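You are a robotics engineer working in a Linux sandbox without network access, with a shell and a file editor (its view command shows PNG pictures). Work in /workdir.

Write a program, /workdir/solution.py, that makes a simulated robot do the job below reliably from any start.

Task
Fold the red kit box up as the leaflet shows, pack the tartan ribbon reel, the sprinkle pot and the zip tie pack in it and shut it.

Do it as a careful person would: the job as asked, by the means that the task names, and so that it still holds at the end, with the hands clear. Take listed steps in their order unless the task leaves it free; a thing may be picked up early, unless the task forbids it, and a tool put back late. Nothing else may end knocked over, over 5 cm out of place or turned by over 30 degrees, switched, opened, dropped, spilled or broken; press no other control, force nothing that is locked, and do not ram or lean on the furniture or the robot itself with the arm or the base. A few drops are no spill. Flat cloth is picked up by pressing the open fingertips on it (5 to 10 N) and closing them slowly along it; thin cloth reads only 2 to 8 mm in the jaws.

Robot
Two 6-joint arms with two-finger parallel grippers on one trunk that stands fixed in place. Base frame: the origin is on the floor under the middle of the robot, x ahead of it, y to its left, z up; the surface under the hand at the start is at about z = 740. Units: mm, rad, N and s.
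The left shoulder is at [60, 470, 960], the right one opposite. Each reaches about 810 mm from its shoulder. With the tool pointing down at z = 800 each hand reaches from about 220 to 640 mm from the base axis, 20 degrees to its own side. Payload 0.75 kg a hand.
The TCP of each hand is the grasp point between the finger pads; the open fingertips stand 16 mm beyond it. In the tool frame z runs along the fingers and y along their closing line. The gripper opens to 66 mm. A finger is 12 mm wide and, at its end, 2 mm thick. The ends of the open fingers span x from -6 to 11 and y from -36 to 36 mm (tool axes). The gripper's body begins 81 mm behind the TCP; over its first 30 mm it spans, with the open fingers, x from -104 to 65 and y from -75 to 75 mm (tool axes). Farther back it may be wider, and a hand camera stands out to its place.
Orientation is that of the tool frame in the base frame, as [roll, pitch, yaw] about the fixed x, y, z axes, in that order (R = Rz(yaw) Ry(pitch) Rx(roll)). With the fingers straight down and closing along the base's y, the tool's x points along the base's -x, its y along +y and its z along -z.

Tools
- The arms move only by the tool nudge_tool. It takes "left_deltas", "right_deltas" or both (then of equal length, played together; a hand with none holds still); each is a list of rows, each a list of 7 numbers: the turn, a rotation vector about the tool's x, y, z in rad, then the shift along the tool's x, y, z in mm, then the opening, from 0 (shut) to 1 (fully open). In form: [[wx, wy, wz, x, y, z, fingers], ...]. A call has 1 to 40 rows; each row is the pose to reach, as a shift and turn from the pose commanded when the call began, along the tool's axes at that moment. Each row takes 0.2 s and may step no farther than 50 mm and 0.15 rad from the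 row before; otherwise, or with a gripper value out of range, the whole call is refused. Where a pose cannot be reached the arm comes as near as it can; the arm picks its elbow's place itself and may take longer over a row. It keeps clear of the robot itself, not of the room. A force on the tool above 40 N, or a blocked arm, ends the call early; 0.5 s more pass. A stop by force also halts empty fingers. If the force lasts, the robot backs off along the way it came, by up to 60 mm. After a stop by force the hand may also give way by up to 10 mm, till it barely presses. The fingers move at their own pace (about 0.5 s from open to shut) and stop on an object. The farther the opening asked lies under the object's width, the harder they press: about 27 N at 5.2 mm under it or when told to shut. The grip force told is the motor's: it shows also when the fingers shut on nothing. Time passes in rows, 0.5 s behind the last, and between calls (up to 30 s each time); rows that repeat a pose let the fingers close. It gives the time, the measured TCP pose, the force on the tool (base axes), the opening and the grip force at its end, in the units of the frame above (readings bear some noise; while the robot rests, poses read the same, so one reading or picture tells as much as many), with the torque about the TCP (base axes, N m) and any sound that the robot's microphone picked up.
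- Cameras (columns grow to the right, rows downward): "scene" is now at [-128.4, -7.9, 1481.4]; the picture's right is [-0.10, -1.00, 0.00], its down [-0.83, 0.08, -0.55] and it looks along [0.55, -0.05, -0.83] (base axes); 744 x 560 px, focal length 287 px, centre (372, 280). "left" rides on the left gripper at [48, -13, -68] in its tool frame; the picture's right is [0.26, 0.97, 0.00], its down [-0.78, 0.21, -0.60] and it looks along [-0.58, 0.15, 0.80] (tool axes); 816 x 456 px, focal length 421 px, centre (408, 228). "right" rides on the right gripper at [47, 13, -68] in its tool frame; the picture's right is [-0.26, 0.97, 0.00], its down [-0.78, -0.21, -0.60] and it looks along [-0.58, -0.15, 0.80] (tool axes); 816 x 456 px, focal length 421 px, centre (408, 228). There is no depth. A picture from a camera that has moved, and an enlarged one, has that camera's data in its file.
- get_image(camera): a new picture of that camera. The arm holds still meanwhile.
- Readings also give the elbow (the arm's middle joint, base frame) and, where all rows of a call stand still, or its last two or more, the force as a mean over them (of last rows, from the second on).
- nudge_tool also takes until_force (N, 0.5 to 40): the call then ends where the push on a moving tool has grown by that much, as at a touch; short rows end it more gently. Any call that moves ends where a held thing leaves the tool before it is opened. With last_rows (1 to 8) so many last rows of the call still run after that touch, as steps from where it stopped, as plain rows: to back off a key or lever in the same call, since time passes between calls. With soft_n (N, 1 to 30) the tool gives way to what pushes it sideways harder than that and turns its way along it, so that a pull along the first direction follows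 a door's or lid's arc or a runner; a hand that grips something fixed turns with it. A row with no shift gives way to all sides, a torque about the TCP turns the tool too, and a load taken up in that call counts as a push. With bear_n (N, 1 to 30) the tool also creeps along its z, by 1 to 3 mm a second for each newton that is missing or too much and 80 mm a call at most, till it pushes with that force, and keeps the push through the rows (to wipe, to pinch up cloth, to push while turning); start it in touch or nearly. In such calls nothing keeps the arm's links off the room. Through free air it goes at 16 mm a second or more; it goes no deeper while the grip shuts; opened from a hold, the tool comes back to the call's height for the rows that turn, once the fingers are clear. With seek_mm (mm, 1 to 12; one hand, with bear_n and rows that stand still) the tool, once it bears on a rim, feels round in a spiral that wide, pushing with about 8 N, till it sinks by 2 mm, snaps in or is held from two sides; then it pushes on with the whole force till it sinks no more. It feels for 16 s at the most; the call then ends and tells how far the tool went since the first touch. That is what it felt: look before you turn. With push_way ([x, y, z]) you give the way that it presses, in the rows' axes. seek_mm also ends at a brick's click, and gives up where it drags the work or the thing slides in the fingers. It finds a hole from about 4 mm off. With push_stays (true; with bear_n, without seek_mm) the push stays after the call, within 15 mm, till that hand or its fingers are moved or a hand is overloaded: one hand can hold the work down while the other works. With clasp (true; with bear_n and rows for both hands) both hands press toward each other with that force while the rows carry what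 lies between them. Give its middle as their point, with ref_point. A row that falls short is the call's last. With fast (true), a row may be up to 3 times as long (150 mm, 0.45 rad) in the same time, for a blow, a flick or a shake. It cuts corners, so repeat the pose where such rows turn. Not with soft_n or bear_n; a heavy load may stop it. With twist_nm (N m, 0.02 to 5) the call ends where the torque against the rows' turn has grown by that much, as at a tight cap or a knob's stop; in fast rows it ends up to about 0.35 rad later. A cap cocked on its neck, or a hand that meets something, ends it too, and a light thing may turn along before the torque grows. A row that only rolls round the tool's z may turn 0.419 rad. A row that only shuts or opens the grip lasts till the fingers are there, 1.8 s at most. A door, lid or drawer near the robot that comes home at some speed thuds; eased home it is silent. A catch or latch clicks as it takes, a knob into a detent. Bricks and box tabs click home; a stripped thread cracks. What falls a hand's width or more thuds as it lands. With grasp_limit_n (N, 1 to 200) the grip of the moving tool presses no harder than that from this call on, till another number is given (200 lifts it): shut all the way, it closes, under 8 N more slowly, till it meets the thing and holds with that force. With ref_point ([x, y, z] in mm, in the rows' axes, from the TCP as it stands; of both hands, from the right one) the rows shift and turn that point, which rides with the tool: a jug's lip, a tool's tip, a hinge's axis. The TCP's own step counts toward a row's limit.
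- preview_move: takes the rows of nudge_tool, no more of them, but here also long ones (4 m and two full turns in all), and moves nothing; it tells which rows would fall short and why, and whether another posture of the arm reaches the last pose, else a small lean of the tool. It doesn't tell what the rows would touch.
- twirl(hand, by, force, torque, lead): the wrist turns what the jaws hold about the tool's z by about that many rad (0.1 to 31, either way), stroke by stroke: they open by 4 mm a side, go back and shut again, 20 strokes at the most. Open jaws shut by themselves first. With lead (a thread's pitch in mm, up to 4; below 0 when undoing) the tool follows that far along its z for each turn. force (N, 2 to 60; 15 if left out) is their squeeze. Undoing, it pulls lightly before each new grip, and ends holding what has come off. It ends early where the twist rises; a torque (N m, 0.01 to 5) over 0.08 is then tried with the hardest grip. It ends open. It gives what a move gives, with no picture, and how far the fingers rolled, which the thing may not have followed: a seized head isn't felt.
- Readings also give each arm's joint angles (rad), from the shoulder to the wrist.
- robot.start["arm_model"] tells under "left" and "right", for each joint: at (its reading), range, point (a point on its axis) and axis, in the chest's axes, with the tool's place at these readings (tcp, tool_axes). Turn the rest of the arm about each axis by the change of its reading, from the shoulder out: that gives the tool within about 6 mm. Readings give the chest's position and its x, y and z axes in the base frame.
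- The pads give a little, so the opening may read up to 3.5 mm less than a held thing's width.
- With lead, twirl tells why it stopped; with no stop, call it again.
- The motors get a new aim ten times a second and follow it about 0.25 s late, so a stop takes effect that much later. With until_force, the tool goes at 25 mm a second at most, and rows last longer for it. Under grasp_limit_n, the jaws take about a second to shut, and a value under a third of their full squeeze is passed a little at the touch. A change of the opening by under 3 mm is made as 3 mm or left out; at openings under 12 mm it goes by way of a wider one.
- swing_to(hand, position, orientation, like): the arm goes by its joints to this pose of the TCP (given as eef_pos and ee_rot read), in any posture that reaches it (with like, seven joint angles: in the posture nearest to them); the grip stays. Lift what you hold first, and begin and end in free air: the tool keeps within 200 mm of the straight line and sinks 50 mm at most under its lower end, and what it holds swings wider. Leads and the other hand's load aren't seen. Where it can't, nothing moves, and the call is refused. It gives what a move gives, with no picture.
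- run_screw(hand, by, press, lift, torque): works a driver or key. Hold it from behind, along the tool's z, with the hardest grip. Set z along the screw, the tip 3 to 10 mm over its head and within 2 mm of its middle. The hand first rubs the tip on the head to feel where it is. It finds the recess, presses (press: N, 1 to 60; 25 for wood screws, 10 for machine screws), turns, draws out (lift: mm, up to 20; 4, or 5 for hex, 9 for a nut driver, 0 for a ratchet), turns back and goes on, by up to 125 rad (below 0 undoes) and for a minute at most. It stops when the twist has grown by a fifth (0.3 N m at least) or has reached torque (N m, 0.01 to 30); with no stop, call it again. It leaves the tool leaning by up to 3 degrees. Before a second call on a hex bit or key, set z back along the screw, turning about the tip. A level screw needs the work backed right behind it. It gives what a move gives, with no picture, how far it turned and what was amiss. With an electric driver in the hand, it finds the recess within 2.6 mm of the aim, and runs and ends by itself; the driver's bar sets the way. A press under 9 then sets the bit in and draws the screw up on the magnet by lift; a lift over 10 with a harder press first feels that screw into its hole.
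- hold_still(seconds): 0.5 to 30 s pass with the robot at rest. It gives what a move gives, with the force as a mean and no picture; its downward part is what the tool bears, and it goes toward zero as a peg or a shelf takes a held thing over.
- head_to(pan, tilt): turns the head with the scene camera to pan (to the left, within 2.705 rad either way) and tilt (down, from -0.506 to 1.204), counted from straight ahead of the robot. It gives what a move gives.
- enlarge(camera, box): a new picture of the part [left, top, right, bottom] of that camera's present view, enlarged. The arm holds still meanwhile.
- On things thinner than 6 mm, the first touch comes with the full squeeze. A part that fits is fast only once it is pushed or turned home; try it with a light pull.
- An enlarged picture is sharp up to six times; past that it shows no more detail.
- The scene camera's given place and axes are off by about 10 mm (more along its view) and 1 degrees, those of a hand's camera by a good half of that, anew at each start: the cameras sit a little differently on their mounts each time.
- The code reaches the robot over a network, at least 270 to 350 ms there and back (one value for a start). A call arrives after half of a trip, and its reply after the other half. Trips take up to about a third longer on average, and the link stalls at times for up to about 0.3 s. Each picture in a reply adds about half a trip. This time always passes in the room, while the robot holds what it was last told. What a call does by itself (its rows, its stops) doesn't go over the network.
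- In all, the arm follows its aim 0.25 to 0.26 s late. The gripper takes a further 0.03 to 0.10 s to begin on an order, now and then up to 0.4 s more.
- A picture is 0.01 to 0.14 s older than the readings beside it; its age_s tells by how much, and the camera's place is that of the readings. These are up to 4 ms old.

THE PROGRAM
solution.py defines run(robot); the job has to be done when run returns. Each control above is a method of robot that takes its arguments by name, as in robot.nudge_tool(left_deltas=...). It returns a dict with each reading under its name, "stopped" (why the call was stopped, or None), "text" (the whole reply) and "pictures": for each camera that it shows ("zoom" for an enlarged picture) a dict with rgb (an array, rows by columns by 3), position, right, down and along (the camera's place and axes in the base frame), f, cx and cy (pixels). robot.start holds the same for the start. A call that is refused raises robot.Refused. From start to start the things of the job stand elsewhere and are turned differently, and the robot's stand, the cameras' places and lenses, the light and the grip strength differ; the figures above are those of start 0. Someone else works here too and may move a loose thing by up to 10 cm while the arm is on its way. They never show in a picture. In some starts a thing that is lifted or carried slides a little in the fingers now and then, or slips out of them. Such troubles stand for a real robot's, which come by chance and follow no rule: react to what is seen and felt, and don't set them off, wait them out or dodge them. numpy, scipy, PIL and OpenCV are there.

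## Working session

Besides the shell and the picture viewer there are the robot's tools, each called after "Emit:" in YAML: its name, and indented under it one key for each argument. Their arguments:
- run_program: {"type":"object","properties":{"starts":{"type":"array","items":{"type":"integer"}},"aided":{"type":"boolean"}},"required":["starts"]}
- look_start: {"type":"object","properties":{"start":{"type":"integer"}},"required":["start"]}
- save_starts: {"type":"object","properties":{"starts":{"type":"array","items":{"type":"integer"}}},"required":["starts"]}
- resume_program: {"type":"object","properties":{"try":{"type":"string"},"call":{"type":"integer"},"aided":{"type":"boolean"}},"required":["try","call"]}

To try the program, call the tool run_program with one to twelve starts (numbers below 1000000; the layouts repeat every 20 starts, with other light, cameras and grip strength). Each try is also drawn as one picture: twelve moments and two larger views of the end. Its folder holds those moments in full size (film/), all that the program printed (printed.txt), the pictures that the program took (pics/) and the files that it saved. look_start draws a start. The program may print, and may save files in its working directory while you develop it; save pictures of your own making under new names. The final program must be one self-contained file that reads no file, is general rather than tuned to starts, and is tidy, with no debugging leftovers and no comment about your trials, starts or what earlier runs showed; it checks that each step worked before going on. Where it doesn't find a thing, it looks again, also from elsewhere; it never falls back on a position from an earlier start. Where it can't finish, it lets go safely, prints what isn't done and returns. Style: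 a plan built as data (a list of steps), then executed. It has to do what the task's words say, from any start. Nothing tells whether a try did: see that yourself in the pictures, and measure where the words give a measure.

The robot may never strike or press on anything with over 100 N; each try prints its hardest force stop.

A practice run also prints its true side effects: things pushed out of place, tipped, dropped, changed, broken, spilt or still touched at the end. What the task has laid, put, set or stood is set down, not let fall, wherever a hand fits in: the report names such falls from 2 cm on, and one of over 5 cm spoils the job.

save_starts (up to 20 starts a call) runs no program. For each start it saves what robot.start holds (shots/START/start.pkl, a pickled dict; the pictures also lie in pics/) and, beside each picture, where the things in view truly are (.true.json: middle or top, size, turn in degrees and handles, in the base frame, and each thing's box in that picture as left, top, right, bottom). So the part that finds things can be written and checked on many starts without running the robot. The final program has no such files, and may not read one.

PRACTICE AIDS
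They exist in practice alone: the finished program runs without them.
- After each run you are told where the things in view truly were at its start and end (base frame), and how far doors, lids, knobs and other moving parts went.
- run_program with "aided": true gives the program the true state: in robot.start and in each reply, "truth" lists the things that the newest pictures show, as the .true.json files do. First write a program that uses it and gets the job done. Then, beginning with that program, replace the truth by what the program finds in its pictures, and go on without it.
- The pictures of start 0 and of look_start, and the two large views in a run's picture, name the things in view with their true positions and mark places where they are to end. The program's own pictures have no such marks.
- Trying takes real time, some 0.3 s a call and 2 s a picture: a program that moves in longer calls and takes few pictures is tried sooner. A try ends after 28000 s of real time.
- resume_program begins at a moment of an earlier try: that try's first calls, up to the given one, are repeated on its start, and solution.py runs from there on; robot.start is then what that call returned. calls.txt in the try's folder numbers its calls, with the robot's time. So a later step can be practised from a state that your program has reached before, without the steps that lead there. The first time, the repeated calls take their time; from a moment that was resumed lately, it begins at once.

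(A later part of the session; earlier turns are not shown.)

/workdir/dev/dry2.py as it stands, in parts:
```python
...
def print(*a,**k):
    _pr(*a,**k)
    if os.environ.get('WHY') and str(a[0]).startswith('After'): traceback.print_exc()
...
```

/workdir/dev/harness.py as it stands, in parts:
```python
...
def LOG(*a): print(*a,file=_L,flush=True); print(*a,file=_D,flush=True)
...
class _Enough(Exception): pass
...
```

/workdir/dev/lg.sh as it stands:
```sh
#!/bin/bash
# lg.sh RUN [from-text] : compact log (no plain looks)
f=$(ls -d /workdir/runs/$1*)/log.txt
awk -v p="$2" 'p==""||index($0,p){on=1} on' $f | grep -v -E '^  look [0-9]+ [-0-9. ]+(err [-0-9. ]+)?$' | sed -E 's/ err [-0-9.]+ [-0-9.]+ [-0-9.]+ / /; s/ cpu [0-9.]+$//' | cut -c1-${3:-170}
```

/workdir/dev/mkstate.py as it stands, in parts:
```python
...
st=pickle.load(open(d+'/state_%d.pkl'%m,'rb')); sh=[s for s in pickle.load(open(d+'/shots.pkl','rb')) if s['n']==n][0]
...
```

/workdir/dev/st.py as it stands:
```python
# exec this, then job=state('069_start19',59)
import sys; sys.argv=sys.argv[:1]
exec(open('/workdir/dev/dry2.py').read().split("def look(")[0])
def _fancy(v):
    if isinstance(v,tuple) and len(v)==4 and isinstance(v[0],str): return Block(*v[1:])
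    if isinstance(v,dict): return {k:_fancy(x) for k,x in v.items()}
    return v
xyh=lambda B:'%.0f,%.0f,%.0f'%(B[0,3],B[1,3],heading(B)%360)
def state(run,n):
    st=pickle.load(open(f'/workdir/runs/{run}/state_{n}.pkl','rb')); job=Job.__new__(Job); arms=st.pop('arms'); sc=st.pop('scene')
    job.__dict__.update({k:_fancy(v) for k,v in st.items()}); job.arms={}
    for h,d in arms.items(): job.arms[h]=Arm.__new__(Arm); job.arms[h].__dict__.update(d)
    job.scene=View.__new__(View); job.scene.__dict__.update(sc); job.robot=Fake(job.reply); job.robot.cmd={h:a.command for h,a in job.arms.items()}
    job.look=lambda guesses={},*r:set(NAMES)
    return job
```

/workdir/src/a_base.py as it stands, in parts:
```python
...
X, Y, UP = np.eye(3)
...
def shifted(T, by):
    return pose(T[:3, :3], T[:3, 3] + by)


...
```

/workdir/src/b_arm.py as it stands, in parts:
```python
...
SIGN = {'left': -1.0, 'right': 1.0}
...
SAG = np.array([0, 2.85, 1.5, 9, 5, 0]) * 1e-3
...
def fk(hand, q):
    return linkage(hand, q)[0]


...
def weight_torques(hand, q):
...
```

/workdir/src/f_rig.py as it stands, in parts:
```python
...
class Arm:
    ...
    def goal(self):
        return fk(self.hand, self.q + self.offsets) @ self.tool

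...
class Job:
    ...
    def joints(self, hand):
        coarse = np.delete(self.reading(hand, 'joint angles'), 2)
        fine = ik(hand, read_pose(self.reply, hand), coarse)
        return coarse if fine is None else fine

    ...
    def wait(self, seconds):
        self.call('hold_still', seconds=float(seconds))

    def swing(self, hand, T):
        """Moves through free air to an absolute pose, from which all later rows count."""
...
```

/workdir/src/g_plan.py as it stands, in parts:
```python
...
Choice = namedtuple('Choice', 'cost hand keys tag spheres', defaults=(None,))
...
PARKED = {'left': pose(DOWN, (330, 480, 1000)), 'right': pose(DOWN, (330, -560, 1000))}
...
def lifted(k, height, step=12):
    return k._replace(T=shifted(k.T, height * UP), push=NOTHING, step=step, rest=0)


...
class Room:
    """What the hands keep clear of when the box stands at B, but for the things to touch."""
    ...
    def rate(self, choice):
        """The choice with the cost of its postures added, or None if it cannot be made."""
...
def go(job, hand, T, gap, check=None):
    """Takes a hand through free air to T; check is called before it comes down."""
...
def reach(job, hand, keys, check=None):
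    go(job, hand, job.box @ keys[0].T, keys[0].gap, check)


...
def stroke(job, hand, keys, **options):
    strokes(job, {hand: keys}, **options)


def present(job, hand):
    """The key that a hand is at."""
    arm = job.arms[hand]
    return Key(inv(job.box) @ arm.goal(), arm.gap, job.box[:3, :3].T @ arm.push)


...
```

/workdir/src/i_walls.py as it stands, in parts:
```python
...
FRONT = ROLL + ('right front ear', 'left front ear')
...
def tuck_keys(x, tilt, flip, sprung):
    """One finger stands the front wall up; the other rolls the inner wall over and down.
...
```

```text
truly, at the start (base frame, mm): red kit box middle [360.0, -143.0, 741.0], turned 159.0 degrees; tartan ribbon reel middle [325.0, 176.0, 756.0], turned -96.0 degrees; red kit box inside top [359.0, -145.0, 743.0], turned 159.0 degrees; sprinkle pot middle [409.0, 167.0, 757.0], turned -96.0 degrees; zip tie pack middle [494.0, 158.0, 754.0], turned -96.0 degrees; red kit box right side middle [246.0, -99.0, 741.0], turned to 0.0 degrees (shut 90.0, open 0.0); trims tray middle [414.0, 167.0, 746.0], turned -96.0 degrees; red kit box back wall middle [314.0, -262.0, 741.0], turned to -0.0 degrees (shut 90.0, open 0.0); red kit box front wall middle [406.0, -24.0, 741.0], turned to -0.0 degrees (shut 90.0, open 0.0); red kit box right back ear middle [201.0, -218.0, 741.0], turned to 0.0 degrees (shut 90.0, open 0.0); red kit box right front ear middle [292.0, 20.0, 741.0], turned to -0.0 degrees (shut 90.0, open 0.0); red kit box left side middle [474.0, -187.0, 741.0], turned to 0.0 degrees (shut 90.0, open 0.0); red kit box wall top middle [416.0, 3.0, 741.0], turned to -0.0 degrees (shut 90.0, open 0.0); red kit box inner wall middle [426.0, 29.0, 741.0], turned to 0.0 degrees (shut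 90.0, open 0.0); towel middle [430.0, 383.0, 761.0], its own corners [[564.0, 397.0, 742.0], [491.0, 445.0, 741.0], [295.0, 319.0, 763.0], [421.0, 398.0, 783.0]], 21% lying open; red kit box left back ear middle [428.0, -305.0, 741.0], turned to 0.0 degrees (shut 90.0, open 0.0)
truly, at the end (base frame, mm): red kit box middle [353.0, -94.0, 742.0], turned -179.0 degrees; tartan ribbon reel middle [325.0, 176.0, 756.0], turned -96.0 degrees; red kit box inside top [353.0, -96.0, 743.0], turned -179.0 degrees; sprinkle pot middle [409.0, 167.0, 757.0], turned -96.0 degrees; zip tie pack middle [494.0, 158.0, 754.0], turned -96.0 degrees; towel middle [430.0, 383.0, 761.0], its own corners [[564.0, 397.0, 742.0], [491.0, 445.0, 741.0], [295.0, 319.0, 763.0], [421.0, 398.0, 783.0]], 21% lying open; red kit box lid flap middle [360.0, -461.0, 742.0], turned to 0.0 degrees (shut 90.0, open 0.0); red t-shirt middle [474.0, -753.0, 772.0], its own corners (two of the hem, then the upper outer ends) [[470.0, -674.0, 741.0], [478.0, -746.0, 741.0], [376.0, -802.0, 741.0], [551.0, -698.0, 741.0]], the middle of its top edge [451.0, -837.0, 745.0], 21% lying open; red kit box lid middle [358.0, -343.0, 741.0], turned to 0.0 degrees (shut 90.0, open 0.0); red kit box right lid wing middle [246.0, -349.0, 742.0], turned to 0.1 degrees (shut 90.0, open 0.0); red kit box left lid wing middle [470.0, -345.0, 742.0], turned to 0.0 degrees (shut 90.0, open 0.0); trims tray middle [414.0, 167.0, 746.0], turned -96.0 degrees; red kit box back wall middle [355.0, -222.0, 741.0], turned to -0.0 degrees (shut 90.0, open 0.0); red kit box right back ear middle [287.0, -196.0, 767.0], turned to 85.9 degrees (shut 90.0, open 0.0)
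truly, parts that move: red kit box right side turns from 90 (shut) to 0 (open) degrees: 0 at the start, 0 to 158.1 on the way, 90.2 at the end; red kit box back wall turns from 90 (shut) to 0 (open) degrees: -0 at the start, -0.2 to 0.1 on the way, -0 at the end; red kit box front wall turns from 90 (shut) to 0 (open) degrees: -0 at the start, -0 to 90.5 on the way, 89.5 at the end; red kit box right back ear turns from 90 (shut) to 0 (open) degrees: 0 at the start, -65.4 to 130.6 on the way, 85.9 at the end; red kit box right front ear turns from 90 (shut) to 0 (open) degrees: -0 at the start, -64.9 to 137 on the way, 89.6 at the end; red kit box left side turns from 90 (shut) to 0 (open) degrees: 0 at the start, 0 to 162.6 on the way, 91.2 at the end; red kit box wall top turns from 90 (shut) to 0 (open) degrees: -0 at the start, -0.1 to 89.5 on the way, 84.2 at the end; red kit box inner wall turns from 90 (shut) to 0 (open) degrees: 0 at the start, -1.5 to 103.5 on the way, 95 at the end
Trying to fold the right side: a hand met too much force.
NOT DONE lift the lid off the table

start 127: the program ran to its end; ended at 784 s after 295 calls; force stops 0; side effects: none; picture: runs/102_start127/film.png
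truly, at the start (base frame, mm): red kit box middle [400.0, -136.0, 741.0], turned -180.0 degrees; tartan ribbon reel middle [294.0, 230.0, 756.0], turned -84.0 degrees; red kit box inside top [400.0, -137.0, 743.0], turned -180.0 degrees; sprinkle pot middle [378.0, 239.0, 757.0], turned -84.0 degrees; zip tie pack middle [463.0, 249.0, 754.0], turned -84.0 degrees; red kit box right front ear middle [278.0, -9.0, 741.0], turned to -0.0 degrees (shut 90.0, open 0.0); red kit box front wall middle [400.0, -8.0, 741.0], turned to -0.0 degrees (shut 90.0, open 0.0); red kit box right side middle [278.0, -136.0, 741.0], turned to 0.0 degrees (shut 90.0, open 0.0); red kit box wall top middle [399.0, 20.0, 741.0], turned to -0.0 degrees (shut 90.0, open 0.0); red kit box inner wall middle [399.0, 49.0, 741.0], turned to 0.0 degrees (shut 90.0, open 0.0); trims tray middle [383.0, 240.0, 746.0], turned -84.0 degrees; towel middle [480.0, 433.0, 761.0], its own corners [[614.0, 447.0, 742.0], [541.0, 495.0, 741.0], [345.0, 369.0, 763.0], [471.0, 448.0, 783.0]], 21% lying open; red kit box left front ear middle [522.0, -8.0, 741.0], turned to -0.0 degrees (shut 90.0, open 0.0); red kit box right back ear middle [278.0, -263.0, 741.0], turned to 0.0 degrees (shut 90.0, open 0.0); red kit box left side middle [522.0, -135.0, 741.0], turned to 0.0 degrees (shut 90.0, open 0.0); red kit box back wall middle [400.0, -263.0, 741.0], turned to -0.0 degrees (shut 90.0, open 0.0)
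truly, at the end (base frame, mm): red kit box middle [379.0, -106.0, 742.0], turned 178.0 degrees; tartan ribbon reel middle [294.0, 230.0, 756.0], turned -84.0 degrees; red kit box inside top [379.0, -108.0, 743.0], turned 178.0 degrees; sprinkle pot middle [378.0, 239.0, 757.0], turned -84.0 degrees; zip tie pack middle [463.0, 249.0, 754.0], turned -84.0 degrees; red kit box lid flap middle [369.0, -473.0, 742.0], turned to 0.0 degrees (shut 90.0, open 0.0); towel middle [480.0, 433.0, 761.0], its own corners [[614.0, 447.0, 742.0], [541.0, 495.0, 741.0], [345.0, 369.0, 763.0], [471.0, 448.0, 783.0]], 21% lying open; red t-shirt middle [524.0, -703.0, 772.0], its own corners (two of the hem, then the upper outer ends) [[520.0, -624.0, 741.0], [528.0, -696.0, 741.0], [426.0, -752.0, 741.0], [601.0, -648.0, 741.0]], the middle of its top edge [501.0, -787.0, 745.0], 21% lying open; red kit box right lid wing middle [260.0, -356.0, 742.0], turned to 0.0 degrees (shut 90.0, open 0.0); red kit box lid middle [372.0, -356.0, 741.0], turned to 0.0 degrees (shut 90.0, open 0.0); trims tray middle [383.0, 240.0, 746.0], turned -84.0 degrees; red kit box left lid wing middle [484.0, -362.0, 742.0], turned to 0.0 degrees (shut 90.0, open 0.0); red kit box back wall middle [376.0, -234.0, 741.0], turned to -0.0 degrees (shut 90.0, open 0.0); red kit box right back ear middle [309.0, -204.0, 767.0], turned to 86.8 degrees (shut 90.0, open 0.0)
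truly, parts that move: red kit box right front ear turns from 90 (shut) to 0 (open) degrees: -0 at the start, -58.1 to 143.5 on the way, 89.6 at the end; red kit box front wall turns from 90 (shut) to 0 (open) degrees: -0 at the start, -0 to 89.9 on the way, 89.5 at the end; red kit box right side turns from 90 (shut) to 0 (open) degrees: 0 at the start, 0 to 156 on the way, 90.3 at the end; red kit box wall top turns from 90 (shut) to 0 (open) degrees: -0 at the start, -0 to 98 on the way, 81.9 at the end; red kit box inner wall turns from 90 (shut) to 0 (open) degrees: 0 at the start, -1.6 to 109 on the way, 97.2 at the end; red kit box left front ear turns from 90 (shut) to 0 (open) degrees: -0 at the start, -78.4 to 119.2 on the way, 89.6 at the end; red kit box right back ear turns from 90 (shut) to 0 (open) degrees: 0 at the start, -58.5 to 145.8 on the way, 86.8 at the end; red kit box left side turns from 90 (shut) to 0 (open) degrees: 0 at the start, 0 to 162.3 on the way, 90.9 at the end
NOT DONE lift the lid off the table

start 128: the program ran to its end; ended at 948 s after 357 calls; force stops 0; side effects: none; picture: runs/102_start128/film.png
truly, at the start (base frame, mm): red kit box middle [327.0, -245.0, 741.0], turned -177.0 degrees; tartan ribbon reel middle [508.0, 108.0, 756.0], turned 100.0 degrees; red kit box inside top [328.0, -247.0, 743.0], turned -177.0 degrees; sprinkle pot middle [424.0, 93.0, 757.0], turned 100.0 degrees; zip tie pack middle [340.0, 78.0, 754.0], turned 100.0 degrees; red kit box left side middle [449.0, -238.0, 741.0], turned to 0.0 degrees (shut 90.0, open 0.0); red kit box front wall middle [321.0, -118.0, 741.0], turned to -0.0 degrees (shut 90.0, open 0.0); red kit box back wall middle [334.0,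 -372.0, 741.0], turned to -0.0 degrees (shut 90.0, open 0.0); red kit box left front ear middle [442.0, -111.0, 741.0], turned to -0.0 degrees (shut 90.0, open 0.0); red kit box inner wall middle [317.0, -61.0, 741.0], turned to 0.0 degrees (shut 90.0, open 0.0); red kit box left back ear middle [456.0, -365.0, 741.0], turned to 0.0 degrees (shut 90.0, open 0.0); trims tray middle [419.0, 92.0, 746.0], turned 100.0 degrees; red kit box wall top middle [319.0, -89.0, 741.0], turned to -0.0 degrees (shut 90.0, open 0.0); leaflet middle [652.0, -277.0, 873.0], turned -84.0 degrees; red kit box right side middle [205.0, -252.0, 741.0], turned to 0.0 degrees (shut 90.0, open 0.0); red kit box right back ear middle [213.0, -378.0, 741.0], turned to 0.0 degrees (shut 90.0, open 0.0)
truly, at the end (base frame, mm): red kit box middle [333.0, -128.0, 742.0], turned -176.0 degrees; tartan ribbon reel middle [513.0, 113.0, 756.0], turned 96.0 degrees; red kit box inside top [333.0, -129.0, 743.0], turned -176.0 degrees; sprinkle pot middle [427.0, 102.0, 757.0], turned 96.0 degrees; zip tie pack middle [343.0, 91.0, 754.0], turned 96.0 degrees; red kit box lid flap middle [359.0, -493.0, 742.0], turned to -0.0 degrees (shut 90.0, open 0.0); red kit box lid middle [351.0, -376.0, 742.0], turned to 0.0 degrees (shut 90.0, open 0.0); towel middle [430.0, 283.0, 761.0], its own corners [[564.0, 297.0, 742.0], [491.0, 345.0, 741.0], [295.0, 219.0, 763.0], [421.0, 298.0, 783.0]], 21% lying open; red kit box right lid wing middle [239.0, -388.0, 742.0], turned to 0.2 degrees (shut 90.0, open 0.0); red kit box left lid wing middle [463.0, -372.0, 742.0], turned to 0.1 degrees (shut 90.0, open 0.0); red t-shirt middle [474.0, -853.0, 772.0], its own corners (two of the hem, then the upper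 outer ends) [[470.0, -774.0, 741.0], [478.0, -846.0, 741.0], [376.0, -902.0, 741.0], [551.0, -798.0, 741.0]], the middle of its top edge [451.0, -937.0, 745.0], 21% lying open; red kit box back wall middle [342.0, -255.0, 741.0], turned to -0.0 degrees (shut 90.0, open 0.0); red kit box right back ear middle [273.0, -233.0, 766.0], turned to 85.1 degrees (shut 90.0, open 0.0); red kit box left back ear middle [408.0, -223.0, 767.0], turned to 85.8 degrees (shut 90.0, open 0.0)
truly, parts that move: red kit box left side turns from 90 (shut) to 0 (open) degrees: 0 at the start, 0 to 162.5 on the way, 90.5 at the end; red kit box front wall turns from 90 (shut) to 0 (open) degrees: -0 at the start, -0 to 90.5 on the way, 89.5 at the end; red kit box back wall turns from 90 (shut) to 0 (open) degrees: -0 at the start, -0.1 to 0.4 on the way, -0 at the end; red kit box left front ear turns from 90 (shut) to 0 (open) degrees: -0 at the start, -78.8 to 150.6 on the way, 89.6 at the end; red kit box inner wall turns from 90 (shut) to 0 (open) degrees: 0 at the start, -1.4 to 102.9 on the way, 98.1 at the end; red kit box left back ear turns from 90 (shut) to 0 (open) degrees: 0 at the start, -78.8 to 149.7 on the way, 85.8 at the end; red kit box wall top turns from 90 (shut) to 0 (open) degrees: -0 at the start, -0.1 to 91.7 on the way, 81 at the end; red kit box right side turns from 90 (shut) to 0 (open) degrees: 0 at the start, 0 to 152.5 on the way, 91.2 at the end
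Trying to fold the left front ear: the hands find no postures for it.
NOT DONE lift the lid off the table

start 129: the program ran to its end; ended at 820 s after 317 calls; force stops 0; side effects: none; picture: runs/102_start129/film.png
truly, at the start (base frame, mm): red kit box middle [407.0, -102.0, 741.0], turned -148.0 degrees; tartan ribbon reel middle [326.0, 212.0, 756.0], turned -97.0 degrees; red kit box inside top [408.0, -104.0, 743.0], turned -148.0 degrees; sprinkle pot middle [411.0, 201.0, 757.0], turned -97.0 degrees; zip tie pack middle [495.0, 191.0, 754.0], turned -97.0 degrees; trims tray middle [415.0, 201.0, 746.0], turned -97.0 degrees; red kit box right side middle [304.0, -167.0, 741.0], turned to 0.0 degrees (shut 90.0, open 0.0); red kit box left front ear middle [443.0, 70.0, 741.0], turned to -0.0 degrees (shut 90.0, open 0.0); red kit box right front ear middle [236.0, -59.0, 741.0], turned to -0.0 degrees (shut 90.0, open 0.0); red kit box front wall middle [340.0, 5.0, 741.0], turned to -0.0 degrees (shut 90.0, open 0.0); towel middle [530.0, 383.0, 761.0], its own corners [[664.0, 397.0, 742.0], [591.0, 445.0, 741.0], [395.0, 319.0, 763.0], [521.0, 398.0, 783.0]], 21% lying open; red kit box wall top middle [324.0, 30.0, 741.0], turned to -0.0 degrees (shut 90.0, open 0.0); red kit box inner wall middle [309.0, 54.0, 741.0], turned to 0.0 degrees (shut 90.0, open 0.0); red kit box right back ear middle [372.0, -275.0, 741.0], turned to 0.0 degrees (shut 90.0, open 0.0); red kit box back wall middle [475.0, -210.0, 741.0], turned to -0.0 degrees (shut 90.0, open 0.0); red kit box left side middle [511.0, -37.0, 741.0], turned to 0.0 degrees (shut 90.0, open 0.0)
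truly, at the end (base frame, mm): red kit box middle [378.0, -131.0, 741.0], turned -179.0 degrees; tartan ribbon reel middle [326.0, 212.0, 756.0], turned -97.0 degrees; red kit box inside top [378.0, -133.0, 743.0], turned -179.0 degrees; sprinkle pot middle [411.0, 202.0, 757.0], turned -97.0 degrees; zip tie pack middle [495.0, 192.0, 754.0], turned -97.0 degrees; red kit box lid flap middle [383.0, -498.0, 741.0], turned to -0.0 degrees (shut 90.0, open 0.0); red kit box right lid wing middle [269.0, -386.0, 742.0], turned to 0.3 degrees (shut 90.0, open 0.0); red kit box lid middle [382.0, -381.0, 741.0], turned to -0.0 degrees (shut 90.0, open 0.0); towel middle [530.0, 383.0, 761.0], its own corners [[664.0, 397.0, 742.0], [591.0, 445.0, 741.0], [395.0, 319.0, 763.0], [521.0, 398.0, 783.0]], 21% lying open; red kit box left lid wing middle [494.0, -383.0, 742.0], turned to 0.0 degrees (shut 90.0, open 0.0); red t-shirt middle [574.0, -753.0, 772.0], its own corners (two of the hem, then the upper outer ends) [[570.0, -674.0, 741.0], [578.0, -746.0, 741.0], [476.0, -802.0, 741.0], [651.0, -698.0, 741.0]], the middle of its top edge [551.0, -837.0, 745.0], 21% lying open; trims tray middle [416.0, 202.0, 746.0], turned -97.0 degrees; red kit box back wall middle [380.0, -259.0, 741.0], turned to -0.0 degrees (shut 90.0, open 0.0); red kit box right back ear middle [312.0, -233.0, 767.0], turned to 86.0 degrees (shut 90.0, open 0.0); red kit box left back ear middle [447.0, -231.0, 767.0], turned to 84.7 degrees (shut 90.0, open 0.0)
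truly, parts that move: red kit box right side turns from 90 (shut) to 0 (open) degrees: 0 at the start, 0 to 153.3 on the way, 90 at the end; red kit box left front ear turns from 90 (shut) to 0 (open) degrees: -0 at the start, -78.1 to 102.2 on the way, 89.6 at the end; red kit box right front ear turns from 90 (shut) to 0 (open) degrees: -0 at the start, -48.9 to 149.3 on the way, 89.6 at the end; red kit box front wall turns from 90 (shut) to 0 (open) degrees: -0 at the start, -0 to 90.5 on the way, 89.5 at the end; red kit box wall top turns from 90 (shut) to 0 (open) degrees: -0 at the start, -0.1 to 90.9 on the way, 79.8 at the end; red kit box inner wall turns from 90 (shut) to 0 (open) degrees: 0 at the start, -1.5 to 110 on the way, 99.3 at the end; red kit box right back ear turns from 90 (shut) to 0 (open) degrees: 0 at the start, -49.4 to 119.3 on the way, 86 at the end; red kit box back wall turns from 90 (shut) to 0 (open) degrees: -0 at the start, -0.1 to 0.1 on the way, -0 at the end
NOT DONE lift the lid off the table
```

```bash
cd /workdir; bash dev/lg.sh 102_start120 "TUCK THE" 200 | head -40; grep -A12 "LIFT THE LID OFF THE TABLE try 0" runs/102_start120/detail.txt | cut -c1-250; echo; grep -A12 "LIFT THE LID OFF THE TABLE try 0" runs/089_start101/detail.txt | cut -c1-250; diff dev/keep/src_089/j_lid.py src/j_lid.py | head -30
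```

```text
TUCK THE INNER WALL IN try 0 call 255 t 674
  plan 255 l 0.9 0 r 0.2 (20,65)
   # 264 ['stopped in row 15 (left hand): the held thing left the tool; the commanded pose is now the measured one']
   # 272 ['heard: click, click']
  look 280 373 -69 179.6 fw=87/90 wt?82/86 iw?98/94
LIFT THE LID OFF THE TABLE try 0 call 280 t 743
  plan 280 r 0.0 0 l 0.5 (0,-40)
  look 291 373 -69 179.6 bw=-2/0 l=2/-0
LIFT THE LID OFF THE TABLE try 1 call 291 t 778
  plan 291 r 0.0 0 l 0.5 (0,-40)
  look 299 373 -69 179.6 bw=-2/0 l=2/-0
LIFT THE LID OFF THE TABLE try 2 call 299 t 797
  plan 299 r 0.0 0 l 0.5 (0,-40)
  look 307 373 -69 179.6 bw=-3/0 l=2/-0
LIFT THE LID OFF THE TABLE try 3 call 307 t 816
  plan 307 r 0.0 0 l 0.5 (0,-40)
  look 315 373 -69 179.6 bw=-2/0 l=2/-0
LIFT THE LID OFF THE TABLE try 4 call 315 t 836
  plan 315 r 0.0 0 l 0.5 (0,-40)
  look 323 372 -69 179.6 bw=-3/0 l=2/-0
  !! 323 NOT DONE lift the lid off the table
END 329 t 871
LIFT THE LID OFF THE TABLE try 0 call 280 t 743
  plan 280 r 0.0 0 l 0.5 (0,-40) cpu 0.1
281 nudg t746 | r6 at 7 56 51 short 8 7 -22 push 0 0 0 F 1 -0 -7 gap 60 grip 0.0
282 nudg t753 | r31 at 32 309 216 short 1 2 -12 push 0 0 0 F -7 -4 0 gap 60 grip 0.0
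283 nudg t760 | l28 at -3 -30 100 short 2 -5 -16 push 0 0 0 F 9 -14 -1 gap 60 grip 0.0
  look 284 373 -70 179.5 err -6.9 -1.3 0.1 
285 nudg t762 | l3 at -3 -30 39 short 2 -5 -16 push 0 0 0 F -2 3 3 gap 60 grip 0.1
286 nudg t764 | l8 at 0 -35 4 short -1 -1 0 push 0 0 -19 F -5 7 14 gap 60 grip 0.0
  look 287 373 -69 179.6 err -6.9 -1.2 0.1 
288 nudg t767 | l0 at 1 -34 4 short -2 -1 0 push 0 0 -19 F -2 1 12 gap 60 grip 0.0 | r8 at -9 356 43 short 9 9 -9 push 0 0 0 F -1 -2 4 gap 62 grip 0.1
289 nudg t776 | l40 at 1 -34 4 short -2 -1 0 push 0 0 -19 F -5 6 15 gap 60 grip 0.1 | r40 at -6 338 103 short 6 31 -19 push 0 0 0 F -1 -1 4 gap 62 grip 0.0
290 nudg t778 | l3 at 1 -34 4 short -2 -1 0 push 0 0 -19 F -6 7 14 gap 60 grip 0.0 | r3 at -6 361 94 short 6 8 -10 push 0 0 0 F -1 -1 5 gap 62 grip 0.0
  look 291 373 -69 179.6 err -6.9 -1.2 0.2 bw=-2/0 l=2/-0

LIFT THE LID OFF THE TABLE try 0 call 276 t 719
  plan 276 r 0.0 0 l 1.3 (0,-40) cpu 0.1
277 nudg t722 | r6 at 16 63 28 short -0 -2 1 push 0 0 0 F 0 1 -7 gap 60 grip 0.2
278 nudg t729 | r31 at 35 287 204 short -1 0 -0 push 0 0 0 F -9 -3 0 gap 60 grip 0.0
279 nudg t731 | l5 at -0 -35 55 short -1 0 0 push 0 0 0 F 7 -15 3 gap 60 grip 0.0
  look 280 363 -92 181.7 err 2.5 -0.0 -0.6 wt=82/88 iw?98/91
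281 nudg t733 | l2 at 1 -36 22 short -1 0 1 push 0 0 0 F -3 3 3 gap 60 grip 0.0
282 nudg t736 | l8 at 0 -35 4 short -1 -0 -0 push 0 0 -19 F 5 -10 22 gap 60 grip 0.0
  look 283 363 -93 181.7 err 2.6 0.1 -0.6 wt=82/88 iw?98/91
284 nudg t739 | l0 at 1 -36 4 short -1 -0 -0 push 0 0 -19 F 4 -9 23 gap 60 grip 0.1 | r8 at 1 365 33 short -1 0 1 push 0 0 0 F -3 -0 4 gap 63 grip 0.1
285 nudg t748 | l40 at 0 -35 5 short -1 -0 -0 push 0 0 -19 F 4 -10 20 gap 60 grip 0.1 | r40 at 1 345 91 short -1 24 -6 push 0 0 0 F -2 -2 4 gap 62 grip 0.0
286 nudg t749 | l3 at 0 -35 5 short -1 -0 -0 push 0 0 -19 F -5 6 24 gap 60 grip 0.1 | r3 at 0 368 82 short -0 1 2 push 0 0 0 F -2 -1 4 gap 62 grip 0.1
  look 287 363 -93 182.0 err 2.0 -0.2 -0.4 wt=82/88 iw?98/91 bw=-1/0 l=3/2
74c74
<     on_top = [Choice(abs(lean - 40) / 10 + abs(toward + 90) / 20, 'left',
---
>     on_top = [Choice(abs(lean - 52) / 10 + abs(toward + 90) / 10, 'left',
76c76
<               for lean, toward in product((32, 40, 48), (-90, -80, -100))]
---
>               for lean, toward in product((40, 46, 52), (-90, -80, -100))]
164c164,168
<     stroke(job, 'right', pusher.keys[1:-3])
---
>     R, held = camera_up(30, guide.tag), present(job, 'left')
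>     before, push, out = flap_keys(job, R)
>     stroke(job, 'right', pusher.keys[1:-4])
>     stroke(job, 'left', [lifted(held, 0), lifted(held, 6), before[0]])
>     stroke(job, 'right', pusher.keys[-4:-3])
170,173c174
<     R = camera_up(30, guide.tag)
<     before, push, out = flap_keys(job, R)
<     k = present(job, 'left')
<     stroke(job, 'left', [lifted(k, 0), lifted(k, 6), *before])
---
>     stroke(job, 'left', before[1:])
185,186c186,189
<     measure(job, {'lid': (0, 98), 'back wall': (25, 95), 'flap': (0, 95)})
<     if job.angles['lid'] < 45:
---
>     """The lid has either stayed down, or sprung back together with its wall."""
>     measure(job, {'lid': (55, 98), 'back wall': (78, 95), 'flap': (0, 95)},
>             {'lid': (0, 66), 'back wall': (15, 74), 'flap': (0, 95)})
```

```bash
cd /workdir && grep -A30 "TUCK THE INNER WALL IN try 0" runs/102_start120/detail.txt | cut -c1-230; sed -n '260,268p' runs/102_start120/calls.txt | cut -c1-200
```

```text
TUCK THE INNER WALL IN try 0 call 255 t 674
  plan 255 l 0.9 0 r 0.2 (20,65) cpu 0.2
256 nudg t678 | r7 at 16 64 28 short -1 -2 1 push 0 0 0 F 1 0 -7 gap 60 grip 0.0
257 nudg t685 | r32 at 17 65 86 short -1 -2 -1 push 0 0 0 F -2 -2 -6 gap 60 grip 0.2
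  look 258 374 -69 179.0 err -7.1 -0.3 0.2 
259 nudg t687 | r3 at 15 65 23 short 1 -2 0 push 0 0 0 F -0 -3 3 gap 60 grip 0.1
260 nudg t690 | r7 at 16 66 4 short -0 -4 0 push 0 0 -15 F 2 -0 27 gap 60 grip 0.7
  look 261 374 -69 179.1 err -7.2 -0.3 0.2 
262 nudg t692 | l5 at 1 -206 79 short -1 0 1 push 0 0 0 F 8 -6 2 gap 0 grip 15.5 | r0 at 16 66 4 short -0 -4 0 push 0 0 -15 F 1 -1 26 gap 60 grip 0.9
263 nudg t701 | l40 at 1 -93 42 short -1 0 -37 push 0 0 0 F 7 -10 12 gap 25 grip 1.3 | r0 at 16 66 4 short 0 -4 0 push 0 0 -15 F -1 -1 24 gap 60 grip 0.4
   # 264 ['stopped in row 15 (left hand): the held thing left the tool; the commanded pose is now the measured one']
264 nudg t706 | l15 at -3 -91 11 short 3 -1 -6 push 0 0 0 F -8 11 4 gap 25 grip 4.5 | r0 at 16 67 4 short 0 -4 -0 push 0 0 -15 F -1 -2 6 gap 60 grip 0.3
265 nudg t707 | l1 at -3 -91 14 short 3 -1 -8 push 0 0 0 F -12 15 -8 gap 25 grip 4.6 | r0 at 15 67 5 short 1 -4 -1 push 0 0 -15 F -1 -1 7 gap 60 grip 0.2
266 nudg t710 | l13 at -0 -96 12 short 0 -2 -11 push 0 0 -17 F 9 -12 19 gap 21 grip 18.2 | r0 at 15 65 5 short 0 -2 -1 push 0 0 -15 F -0 -2 1 gap 60 grip 0.0
267 nudg t713 | l10 at 0 -96 10 short -0 -2 -9 push 0 0 -10 F 8 -10 11 gap 22 grip 6.5 | r0 at 16 65 5 short 0 -3 -1 push 0 0 -15 F -0 -1 -0 gap 60 grip 0.0
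268 nudg t716 | l9 at 0 -96 10 short -0 -2 -9 push 0 0 -10 F 7 -10 10 gap 20 grip 18.1 | r0 at 16 66 5 short 0 -3 -1 push 0 0 -15 F -1 -2 1 gap 60 grip 0.1
269 nudg t719 | l9 at -0 -96 10 short 0 -2 -9 push 0 0 -10 F 6 -9 10 gap 21 grip 4.9 | r0 at 16 66 5 short 0 -3 -1 push 0 0 -15 F -1 -1 1 gap 60 grip 0.1
270 nudg t721 | l9 at -0 -96 8 short 0 -2 -7 push 0 0 -10 F 5 -7 8 gap 22 grip 3.0 | r0 at 16 66 5 short 0 -3 -1 push 0 0 -15 F -0 -1 1 gap 60 grip 0.1
271 nudg t725 | l13 at -1 -100 7 short 1 2 -6 push 0 0 -17 F 8 -12 16 gap 8 grip 16.2 | r0 at 15 66 5 short 0 -3 -1 push 0 0 -15 F 1 1 0 gap 60 grip 0.1
   # 272 ['heard: click, click']
272 nudg t728 | l10 at 0 -100 3 short -0 2 -2 push 0 0 -10 F 9 -13 5 gap 9 grip 5.6 | r0 at 15 66 5 short 1 -3 -1 push 0 0 -15 F 1 -0 1 gap 60 grip 0.1
273 nudg t730 | l6 at -3 -96 8 short 3 -2 -7 push 0 0 0 F 6 -8 0 gap 60 grip 0.1 | r0 at 15 66 5 short 1 -3 -1 push 0 0 -15 F 1 0 1 gap 60 grip 0.1
274 nudg t732 | l7 at -3 -95 90 short 3 -3 -14 push 0 0 0 F 1 -2 -6 gap 60 grip 0.0 | r0 at 15 66 5 short 0 -3 -1 push 0 0 -15 F -0 -0 0 gap 60 grip 0.1
  look 275 373 -69 179.5 err -7.1 -0.5 0.1 
276 nudg t737 | l17 at -1 -92 87 short 1 -5 -14 push 0 0 0 F -7 9 -4 gap 30 grip 0.1 | r0 at 15 67 5 short 0 -4 -1 push 0 0 -15 F 0 -0 1 gap 60 grip 0.0
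277 nudg t738 | l3 at -0 -92 68 short 0 -4 -13 push 0 0 0 F 0 -0 2 gap 30 grip 0.0 | r0 at 15 67 5 short 0 -4 -1 push 0 0 -15 F 0 -0 0 gap 60 grip 0.0
278 nudg t741 | l6 at 2 -96 54 short -2 -0 0 push 0 0 -15 F -0 1 9 gap 30 grip 0.3 | r0 at 15 67 5 short 0 -4 -1 push 0 0 -15 F 0 -0 1 gap 60 grip 0.0
279 nudg t743 | l6 at -1 -92 92 short 1 -4 -13 push 0 0 0 F 0 -0 -6 gap 30 grip 0.1 | r0 at 15 67 5 short 0 -4 -1 push 0 0 -15 F 1 0 1 gap 60 grip 0.0
  look 280 373 -69 179.6 err -7.1 -0.9 0.1 fw=87/90 wt?82/86 iw?98/94
LIFT THE LID OFF THE TABLE try 0 call 280 t 743
  plan 280 r 0.0 0 l 0.5 (0,-40) cpu 0.1
260 689.6 s nudge_tool
261 689.9 s enlarge
262 692.2 s nudge_tool
263 701.1 s nudge_tool
264 705.9 s nudge_tool
265 707.0 s nudge_tool
266 710.5 s nudge_tool
267 713.3 s nudge_tool
268 716.0 s nudge_tool
```

```bash
cd /workdir && for s in 120 121 126 127 128 129; do echo == $s; grep "#\|!!" runs/102_start$s/log.txt | cut -c1-130; awk '/LIFT THE LID/{on=1} on' runs/102_start$s/detail.txt | grep -oE "^[0-9]+ nudg t[0-9]+ \| l[1-9][0-9]* at [-0-9 ]+ short [-0-9 ]+ push 0 0 0" | awk 'NR%3==1' | head -6; done
```

```text
== 120
   # 264 ['stopped in row 15 (left hand): the held thing left the tool; the commanded pose is now the measured one']
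   # 272 ['heard: click, click']
  !! 323 NOT DONE lift the lid off the table
283 nudg t760 | l28 at -3 -30 100 short 2 -5 -16 push 0 0 0
293 nudg t782 | l1 at -4 -30 37 short 3 -6 -14 push 0 0 0
308 nudg t820 | l7 at -4 -30 43 short 3 -6 -14 push 0 0 0
317 nudg t840 | l1 at -4 -29 39 short 3 -6 -16 push 0 0 0
== 121
   # 278 ['stopped in row 19 (left hand): the held thing left the tool; the commanded pose is now the measured one']
   # 285 ['heard: click, click']
  !! 348 NOT DONE lift the lid off the table
296 nudg t773 | l32 at 52 -54 36 short 2 -6 -14 push 0 0 0
310 nudg t794 | l2 at -3 -32 38 short 2 -3 -15 push 0 0 0
325 nudg t835 | l7 at -5 -32 45 short 4 -4 -16 push 0 0 0
334 nudg t855 | l1 at -5 -30 40 short 4 -6 -17 push 0 0 0
349 nudg t893 | l12 at 1 -41 64 short 2 -4 -16 push 0 0 0
== 126
   # 116 a hand met too much force stopped in row 7 (left hand): the arm was blocked (hand on the other arm); the commanded pose i
  !! 116 Trying to fold the right side: a hand met too much force.
   # 260 ['stopped in row 19 (left hand): the held thing left the tool; the commanded pose is now the measured one']
   # 263 ['heard: click, click']
  !! 314 NOT DONE lift the lid off the table
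274 nudg t729 | l5 at -3 -31 71 short 2 -4 -16 push 0 0 0
284 nudg t752 | l1 at -5 -28 43 short 4 -7 -20 push 0 0 0
299 nudg t790 | l7 at -3 -32 45 short 2 -4 -16 push 0 0 0
308 nudg t812 | l1 at -3 -30 38 short 2 -5 -15 push 0 0 0
== 127
   # 231 ['stopped in row 15 (left hand): the held thing left the tool; the commanded pose is now the measured one']
   # 236 ['heard: click, click']
  !! 289 NOT DONE lift the lid off the table
249 nudg t673 | l18 at -2 -33 72 short 1 -3 -18 push 0 0 0
259 nudg t696 | l1 at -3 -30 42 short 2 -6 -18 push 0 0 0
274 nudg t733 | l7 at -4 -31 46 short 3 -4 -16 push 0 0 0
283 nudg t753 | l1 at -3 -30 42 short 2 -5 -18 push 0 0 0
== 128
  !! 191 Trying to fold the left front ear: the hands find no postures for it.
   # 293 ['stopped in row 20 (left hand): the held thing left the tool; the commanded pose is now the measured one']
   # 300 ['heard: click, click']
  !! 351 NOT DONE lift the lid off the table
311 nudg t826 | l29 at 28 -52 100 short 2 -4 -15 push 0 0 0
321 nudg t851 | l1 at 28 -50 36 short 2 -5 -13 push 0 0 0
336 nudg t894 | l7 at 27 -50 44 short 2 -5 -15 push 0 0 0
345 nudg t917 | l1 at 28 -49 40 short 2 -6 -17 push 0 0 0
== 129
   # 246 ['stopped in row 23 (left hand): the held thing left the tool; the commanded pose is now the measured one']
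   # 258 ['heard: click, click']
  !! 311 NOT DONE lift the lid off the table
271 nudg t710 | l18 at 28 -31 73 short 1 -5 -18 push 0 0 0
281 nudg t732 | l1 at 28 -31 40 short 2 -5 -16 push 0 0 0
296 nudg t769 | l7 at 28 -32 44 short 1 -4 -14 push 0 0 0
305 nudg t789 | l1 at 26 -28 44 short 3 -8 -20 push 0 0 0
```

```bash
cd /workdir && for s in 122 123 124 125; do echo == $s; grep "#\|!!" runs/102_start$s/log.txt | cut -c1-230; done; grep -B6 -A3 "too much force" runs/102_start122/detail.txt | head -14 | cut -c1-230
```

```text
== 122
   # 117 a hand met too much force stopped in row 7 (left hand): the arm was blocked (hand on the other arm); the commanded pose is now the measured one [('l', [-11.0, -89.0, 80.0]), ('r', [46.0, -35.0, 32.0])]
  !! 117 Trying to fold the right side: a hand met too much force.
   # 262 ['heard: click, click']
== 123
   # 123 a hand met too much force stopped in row 7 (left hand): the arm was blocked (hand on the other arm); the commanded pose is now the measured one [('l', [-9.0, -88.0, 73.0]), ('r', [46.0, -34.0, 28.0])]
  !! 123 Trying to fold the right side: a hand met too much force.
  !! 199 Trying to fold the left back ear: the hands find no postures for it.
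  !! 246 Trying to fold the left front ear: the hands find no postures for it.
   # 417 ['heard: click, click']
== 124
   # 117 a hand met too much force stopped in row 7 (left hand): the arm was blocked; the commanded pose is now the measured one [('l', [-9.0, -90.0, 66.0]), ('r', [44.0, -36.0, 32.0])]
  !! 117 Trying to fold the right side: a hand met too much force.
  !! 214 Trying to fold the left front ear: the hands find no postures for it.
   # 289 ['heard: click, click']
   # 290 a hand met too much force stopped in row 3 (right hand): the force on the tool passed its limit at 40 N (the readings are from after the stop); the commanded pose is now the measured one [('l', [-2.0, -102.0, 3.0]), ('r',
  !! 290 Trying to tuck the inner wall in: a hand met too much force.
   # 308 a hand met too much force stopped in row 2 (left hand): the force on the tool passed its limit at 53 N (the readings are from after the stop); the commanded pose is now the measured one [('l', [-1.0, -106.0, 3.0]), ('r', 
  !! 308 Trying to tuck the inner wall in: a hand met too much force.
   # 326 a hand met too much force stopped in row 3 (left hand): the force on the tool passed its limit at 49 N (the readings are from after the stop); the commanded pose is now the measured one [('l', [-1.0, -105.0, 3.0]), ('r', 
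  !! 326 Trying to tuck the inner wall in: a hand met too much force.
   # 344 a hand met too much force stopped in row 2 (left hand): the force on the tool passed its limit at 44 N (the readings are from after the stop); the commanded pose is now the measured one [('l', [-0.0, -102.0, 3.0]), ('r', 
  !! 344 Trying to tuck the inner wall in: a hand met too much force.
   # 362 a hand met too much force stopped in row 2 (left hand): the force on the tool passed its limit at 48 N (the readings are from after the stop); the commanded pose is now the measured one [('l', [-2.0, -105.0, 3.0]), ('r', 
  !! 362 Trying to tuck the inner wall in: a hand met too much force.
  !! 370 NOT DONE tuck the inner wall in
== 125
   # 301 ['heard: click, click']
111 nudg t288 | l33 at -13 -76 6 short -1 -1 1 push 8 -0 -21 F -10 -0 24 gap 60 grip 0.0 | r33 at 109 -77 23 short -0 -3 5 push -14 0 -3 F 13 0 -7 gap 64 grip 6.3
112 nudg t289 | l4 at -13 -76 6 short -1 -1 1 push 0 0 -21 F -1 1 22 gap 60 grip 0.1 | r4 at 122 -80 34 short 1 -0 -1 push 0 0 0 F -5 -12 -5 gap 62 grip 0.1
  look 113 400 -130 178.9 err 0.8 3.4 0.3 rs?0/7
114 nudg t292 | l0 at -13 -76 6 short -1 -1 1 push 0 0 -21 F -1 0 23 gap 60 grip 0.1 | r6 at 122 -33 32 short 0 -2 0 push 0 0 0 F -2 -3 4 gap 62 grip 0.1
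115 nudg t300 | l35 at -13 -76 6 short -1 -1 1 push 2 0 -21 F -1 -2 23 gap 60 grip 0.0 | r35 at 47 -34 30 short -1 -1 -2 push -3 -0 -4 F 0 -6 7 gap 37 grip 1.3
116 nudg t302 | l7 at -12 -77 30 short -2 0 2 push 0 0 0 F -10 10 -7 gap 60 grip 0.0 | r0 at 46 -34 30 short -0 -1 -2 push -3 -0 -4 F -1 -4 6 gap 37 grip 0.9
   # 117 a hand met too much force stopped in row 7 (left hand): the arm was blocked (hand on the other arm); the commanded pose is now the measured one [('l', [-11.0, -89.0, 80.0]), ('r', [46.0, -35.0, 32.0])]
  !! 117 Trying to fold the right side: a hand met too much force.
118 nudg t307 | l9 at -20 -114 127 short 2 -3 -13 push 0 0 0 F -12 11 -4 gap 66 grip 0.0
119 nudg t310 | r9 at 52 -38 87 short 2 3 -11 push 0 0 0 F -4 -5 -6 gap 66 grip 0.1
120 nudg t314 | l18 at 84 -608 244 short 0 -0 -0 push 0 0 0 F -9 -0 0 gap 66 grip 0.1
```

```bash
cd /workdir && tail -9 runs/102_start120/detail.txt | cut -c1-150; echo; grep -B9 -A12 "# 290" runs/102_start124/detail.txt | cut -c1-250; diff dev/keep/src_089/i_walls.py src/i_walls.py | head -60
```

```text
  look 323 372 -69 179.6 err -6.8 -1.1 0.1 bw=-3/0 l=2/-0
  !! 323 NOT DONE lift the lid off the table
324 nudg t859 | l12 at 0 -42 61 short 3 -3 -13 push 0 0 0 F -6 10 -5 gap 65 grip 0.1
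325 nudg t862 | r10 at -10 363 148 short 6 5 -11 push 0 0 0 F -0 -1 -6 gap 66 grip 0.0
326 nudg t866 | l18 at 48 -550 247 short 0 1 -3 push 0 0 0 F -10 -0 1 gap 65 grip 0.2
327 swin t867 | l0 at 49 -550 247 short -1 2 -2 push 0 0 0 F -5 -1 1 gap 65 grip 0.1
328 nudg t870 | r8 at 40 491 247 short 1 0 -2 push 0 0 0 F -1 -1 -6 gap 66 grip 0.0
329 swin t871 | r0 at 43 493 250 short -2 -2 -6 push 0 0 0 F 5 -1 -4 gap 66 grip 0.0
END 329 t 871 cpu 47

282 nudg t724 | r2 at 15 64 23 short -0 -1 0 push 0 0 0 F -2 -2 4 gap 60 grip 0.1
283 nudg t726 | r7 at 16 65 3 short -0 -2 1 push 0 0 -15 F -3 -2 22 gap 60 grip 0.2
  look 284 361 -91 180.3 err 3.1 -2.1 -0.4 
285 nudg t730 | l14 at 0 -205 80 short -0 -1 0 push 0 0 0 F 6 -7 2 gap 0 grip 25.9 | r0 at 16 65 3 short -0 -2 1 push 0 0 -15 F -3 -2 21 gap 60 grip 0.1
286 nudg t739 | l40 at -1 -90 48 short 1 -2 -43 push 0 0 0 F 6 -11 15 gap 25 grip 4.2 | r0 at 16 65 3 short -0 -3 1 push 0 0 -15 F -2 -1 20 gap 60 grip 0.0
287 nudg t743 | l15 at 1 -89 10 short -1 -3 -4 push 0 0 0 F -10 18 -1 gap 26 grip 5.7 | r0 at 16 66 3 short -0 -3 1 push 0 0 -15 F -1 -0 22 gap 60 grip 0.1
288 nudg t747 | l13 at 0 -98 11 short -0 -0 -10 push 0 0 -17 F 10 -17 26 gap 8 grip 29.2 | r0 at 16 66 3 short -0 -3 1 push 0 0 -15 F -1 0 19 gap 60 grip 0.0
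   # 289 ['heard: click, click']
289 nudg t750 | l10 at 1 -98 3 short -1 -0 -2 push 0 0 -10 F 7 -12 13 gap 9 grip 6.8 | r0 at 16 66 3 short -0 -3 1 push 0 0 -15 F -0 1 22 gap 60 grip 0.1
   # 290 a hand met too much force stopped in row 3 (right hand): the force on the tool passed its limit at 40 N (the readings are from after the stop); the commanded pose is now the measured one [('l', [-2.0, -102.0, 3.0]), ('r', [15.0, 67.0, 3.0])]
  !! 290 Trying to tuck the inner wall in: a hand met too much force.
291 nudg t754 | l9 at -4 -97 62 short 3 -4 -14 push 0 0 0 F 1 -1 -6 gap 66 grip 0.0
292 nudg t756 | r9 at 22 68 53 short 2 3 -6 push 0 0 0 F -6 -8 -7 gap 66 grip 0.2
293 nudg t760 | l17 at 31 -570 247 short -0 -1 -3 push 0 0 0 F -9 0 1 gap 66 grip 0.0
294 swin t762 | l0 at 32 -572 247 short -1 1 -2 push 0 0 0 F -4 -1 -0 gap 66 grip 0.0
295 nudg t770 | r40 at -4 427 221 short 40 42 23 push 0 0 0 F -2 -0 -6 gap 66 grip 0.1
296 nudg t773 | r8 at 34 469 246 short 1 0 -1 push 0 0 0 F -2 -0 -7 gap 66 grip 0.0
297 swin t774 | r0 at 35 470 246 short 1 -1 -2 push 0 0 0 F -3 2 -4 gap 66 grip 0.0
  look 298 363 -93 179.6 err 3.6 -2.6 -0.5 fw=87/90 wt?9/81 iw?0/98 lfe?103/90
TUCK THE INNER WALL IN try 1 call 298 t 774
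  plan 298 l 1.9 0 r 0.4 (20,65) cpu 0.2
299 nudg t784 | r40 at -28 127 88 short 44 -64 -33 push 0 0 0 F 3 3 3 gap 60 grip 0.0
74,75c74,76
<         (156, 5, 10)) if stage[0] > now]
<     press = [pushing(top, 8 + 5 * k, 12 + 2.5 * k)._replace(rest=2) for k in range(4)]
---
>         (146, 5, 6)) if stage[0] > now]
>     press = [pushing(*stage)._replace(rest=2) for stage in (
>         (155, 5, 10), (top, 8, 12), (top, 13, 14.5), (top, 18, 17), (top, 23, 19.5))]
120c121
<         if shortfall(job, work.hand)[2] > -3:
---
>         if k is not press[0] and shortfall(job, work.hand)[2] > -3:
249c250,252
<     It first presses close behind the wall top, so that this crease is bent before the next.
---
>     It first presses close behind the wall top, so that this crease is bent before the next,
>     and at last it rises a little, so that the tabs don't jam on the base. The final two keys
>     pinch the walls together and drag the tabs down into their slots.
260c263,265
<         keys, stages = [astride(np.array([x, -104, z]), 40, 62) for z in (120, 78)], stages[3:]
---
>         keys = [astride(np.array([x, -122, 112]), 40, 52)]
>         stages[:5] = ((50, 55, 30), 24, 40, 52, 0), ((70, 55, 30), 24, 40, 50, 2), (
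>             (87, 56, 24), 22, 38, 42, 3)
267,269c272,276
<     for y, z, force in ((-68, 22, 4), (-68, 3, 2), (-80, 3, 0), (-92, 3, 0)):
<         keys.append(jaws((x, -105, z + 2), (x, y, z), tilt, flip, -force * UP, 4))
<     return keys + [keys[-1]._replace(gap=0, rest=5)]
---
>     for outer, inner, force in (((-105, 24), (-68, 22), 4), ((-105, 10), (-68, 8), 1),
>                                 ((-105, 6), (-80, 5.5), 0), ((-106, 6), (-91, 7), 0),
>                                 ((-103, 1), (-93, 1), 17)):
>         keys.append(jaws((x, *outer), (x, *inner), tilt, flip, -force * UP, 4))
>     return keys[:-1] + [keys[-2]._replace(gap=0, rest=5), keys[-1]._replace(gap=0, step=2, rest=2)]
273c280
<     return job.angles['front wall'] > 82 and job.angles['wall top'] > 60
---
>     return job.clicks > 1 and job.angles['front wall'] > 82 and job.angles['wall top'] > 60
277c284
<     """Rolls the inner wall down, pinches it home and eases off so that its tabs can sink."""
---
>     """Rolls the inner wall down and works its tabs into their slots, pinching hard and lightly."""
279,284c286,297
<     stroke(job, 'left', keys[1:])
<     pinch = keys[-1]
<     for squeeze in (5, 3, 2):
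<         stroke(job, 'left', [pinch._replace(rest=9)], grasp_limit_n=squeeze)
<     stroke(job, 'left', [pinch._replace(gap=60, rest=4)])
<     stroke(job, 'left', [lifted(pinch._replace(gap=60), 72)], grasp_limit_n=200)
---
>     stroke(job, 'left', keys[1:-3])
>     low = keys[-1]._replace(push=-10 * UP, rest=8)
>     for squeeze, part in ((200, keys[-3:]), (6, [low]), (200, [low]), (5, [low]), (2, [low])) * 3:
>         stroke(job, 'left', part, grasp_limit_n=squeeze)
>         if job.clicks > 1:
>             break
>     home, wide = job.reading('left', 'opening') < 13, low._replace(gap=60, push=NOTHING, rest=4)
>     stroke(job, 'left', [wide])
>     stroke(job, 'left', [lifted(wide, 75)], grasp_limit_n=200)
>     if not home:
>         job.angles.update(zip(ROLL, (50, 50, 60)))
```

```bash
cd /workdir && cat dev/mkstate.py | head -20; python3 dev/mkstate.py 102_start120 261; cat > dev/x_sync.py <<'EOF'
def EXTRA(job):
    keys=tuck_keys(0,0,FLIP,False)
    reach(job,'left',keys)
    stroke(job,'left',keys[1:-3])
    LOG('after stop')
    for h in SIGN:
        a=job.arms[h]; q=job.joints(h); LOG(h,'sag',(fk(h,q-SAG*weight_torques(h,q))-fk(h,q))[:3,3])
    k=present(job,'left')._replace(gap=60)
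    stroke(job,'left',[k._replace(rest=3),lifted(k,80)._replace(rest=3)])
    T=job.arms['left'].goal()
    go(job,'left',PARKED['left'],60); go(job,'left',shifted(T,40*UP),60); stroke(job,'left',[lifted(k,80)._replace(rest=3)])
    job.wait(20); stroke(job,'left',[lifted(k,85),lifted(k,80)._replace(rest=3)])
    job.swing('left',T)
    stroke(job,'left',[lifted(k,85),lifted(k,80)._replace(rest=3)])
    r=present(job,'right')
    stroke(job,'right',[lifted(r,0),lifted(r,50)._replace(rest=3)])
    job.swing('right',job.arms['right'].goal())
    stroke(job,'right',[lifted(r,55),lifted(r,50)._replace(rest=3)])
    stroke(job,'left',[lifted(k,85),lifted(k,80)._replace(rest=3)])
    raise _Enough()
EOF
python3 - <<'EOF'
exec(open('/workdir/dev/st.py').read())
job=state('102_start120',261)
for flip in (1,-1):
    c=Room(job,job.box,FRONT).rate(Choice(0,'left',tuck_keys(0,0,flip,False),0)); print(flip,c and c.cost)
EOF
```

```text
# mkstate.py RUN N : state at picture call N, from the last state before it
import sys,pickle,glob,re
run,n=sys.argv[1],int(sys.argv[2]); d='/workdir/runs/'+run
m=max(k for k in (int(re.findall(r'_(\d+)\.pkl',f)[-1]) for f in glob.glob(d+'/state_*.pkl')) if k<n)
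st=pickle.load(open(d+'/state_%d.pkl'%m,'rb')); sh=[s for s in pickle.load(open(d+'/shots.pkl','rb')) if s['n']==n][0]
st.update(N=n,arms=sh['arms'],box=sh['box'],angles=sh['angles'],reply={**sh['reply'],'text':''})
pickle.dump(st,open('/workdir/dev/state_%s_%d.pkl'%(run,n),'wb')); print('dev/state_%s_%d.pkl'%(run,n))
dev/state_102_start120_261.pklTraceback (most recent call last):
  File "<stdin>", line 2, in <module>
  File "<string>", line 10, in state
FileNotFoundError: [Errno 2] No such file or directory: '/workdir/runs/102_start120/state_261.pkl'
```

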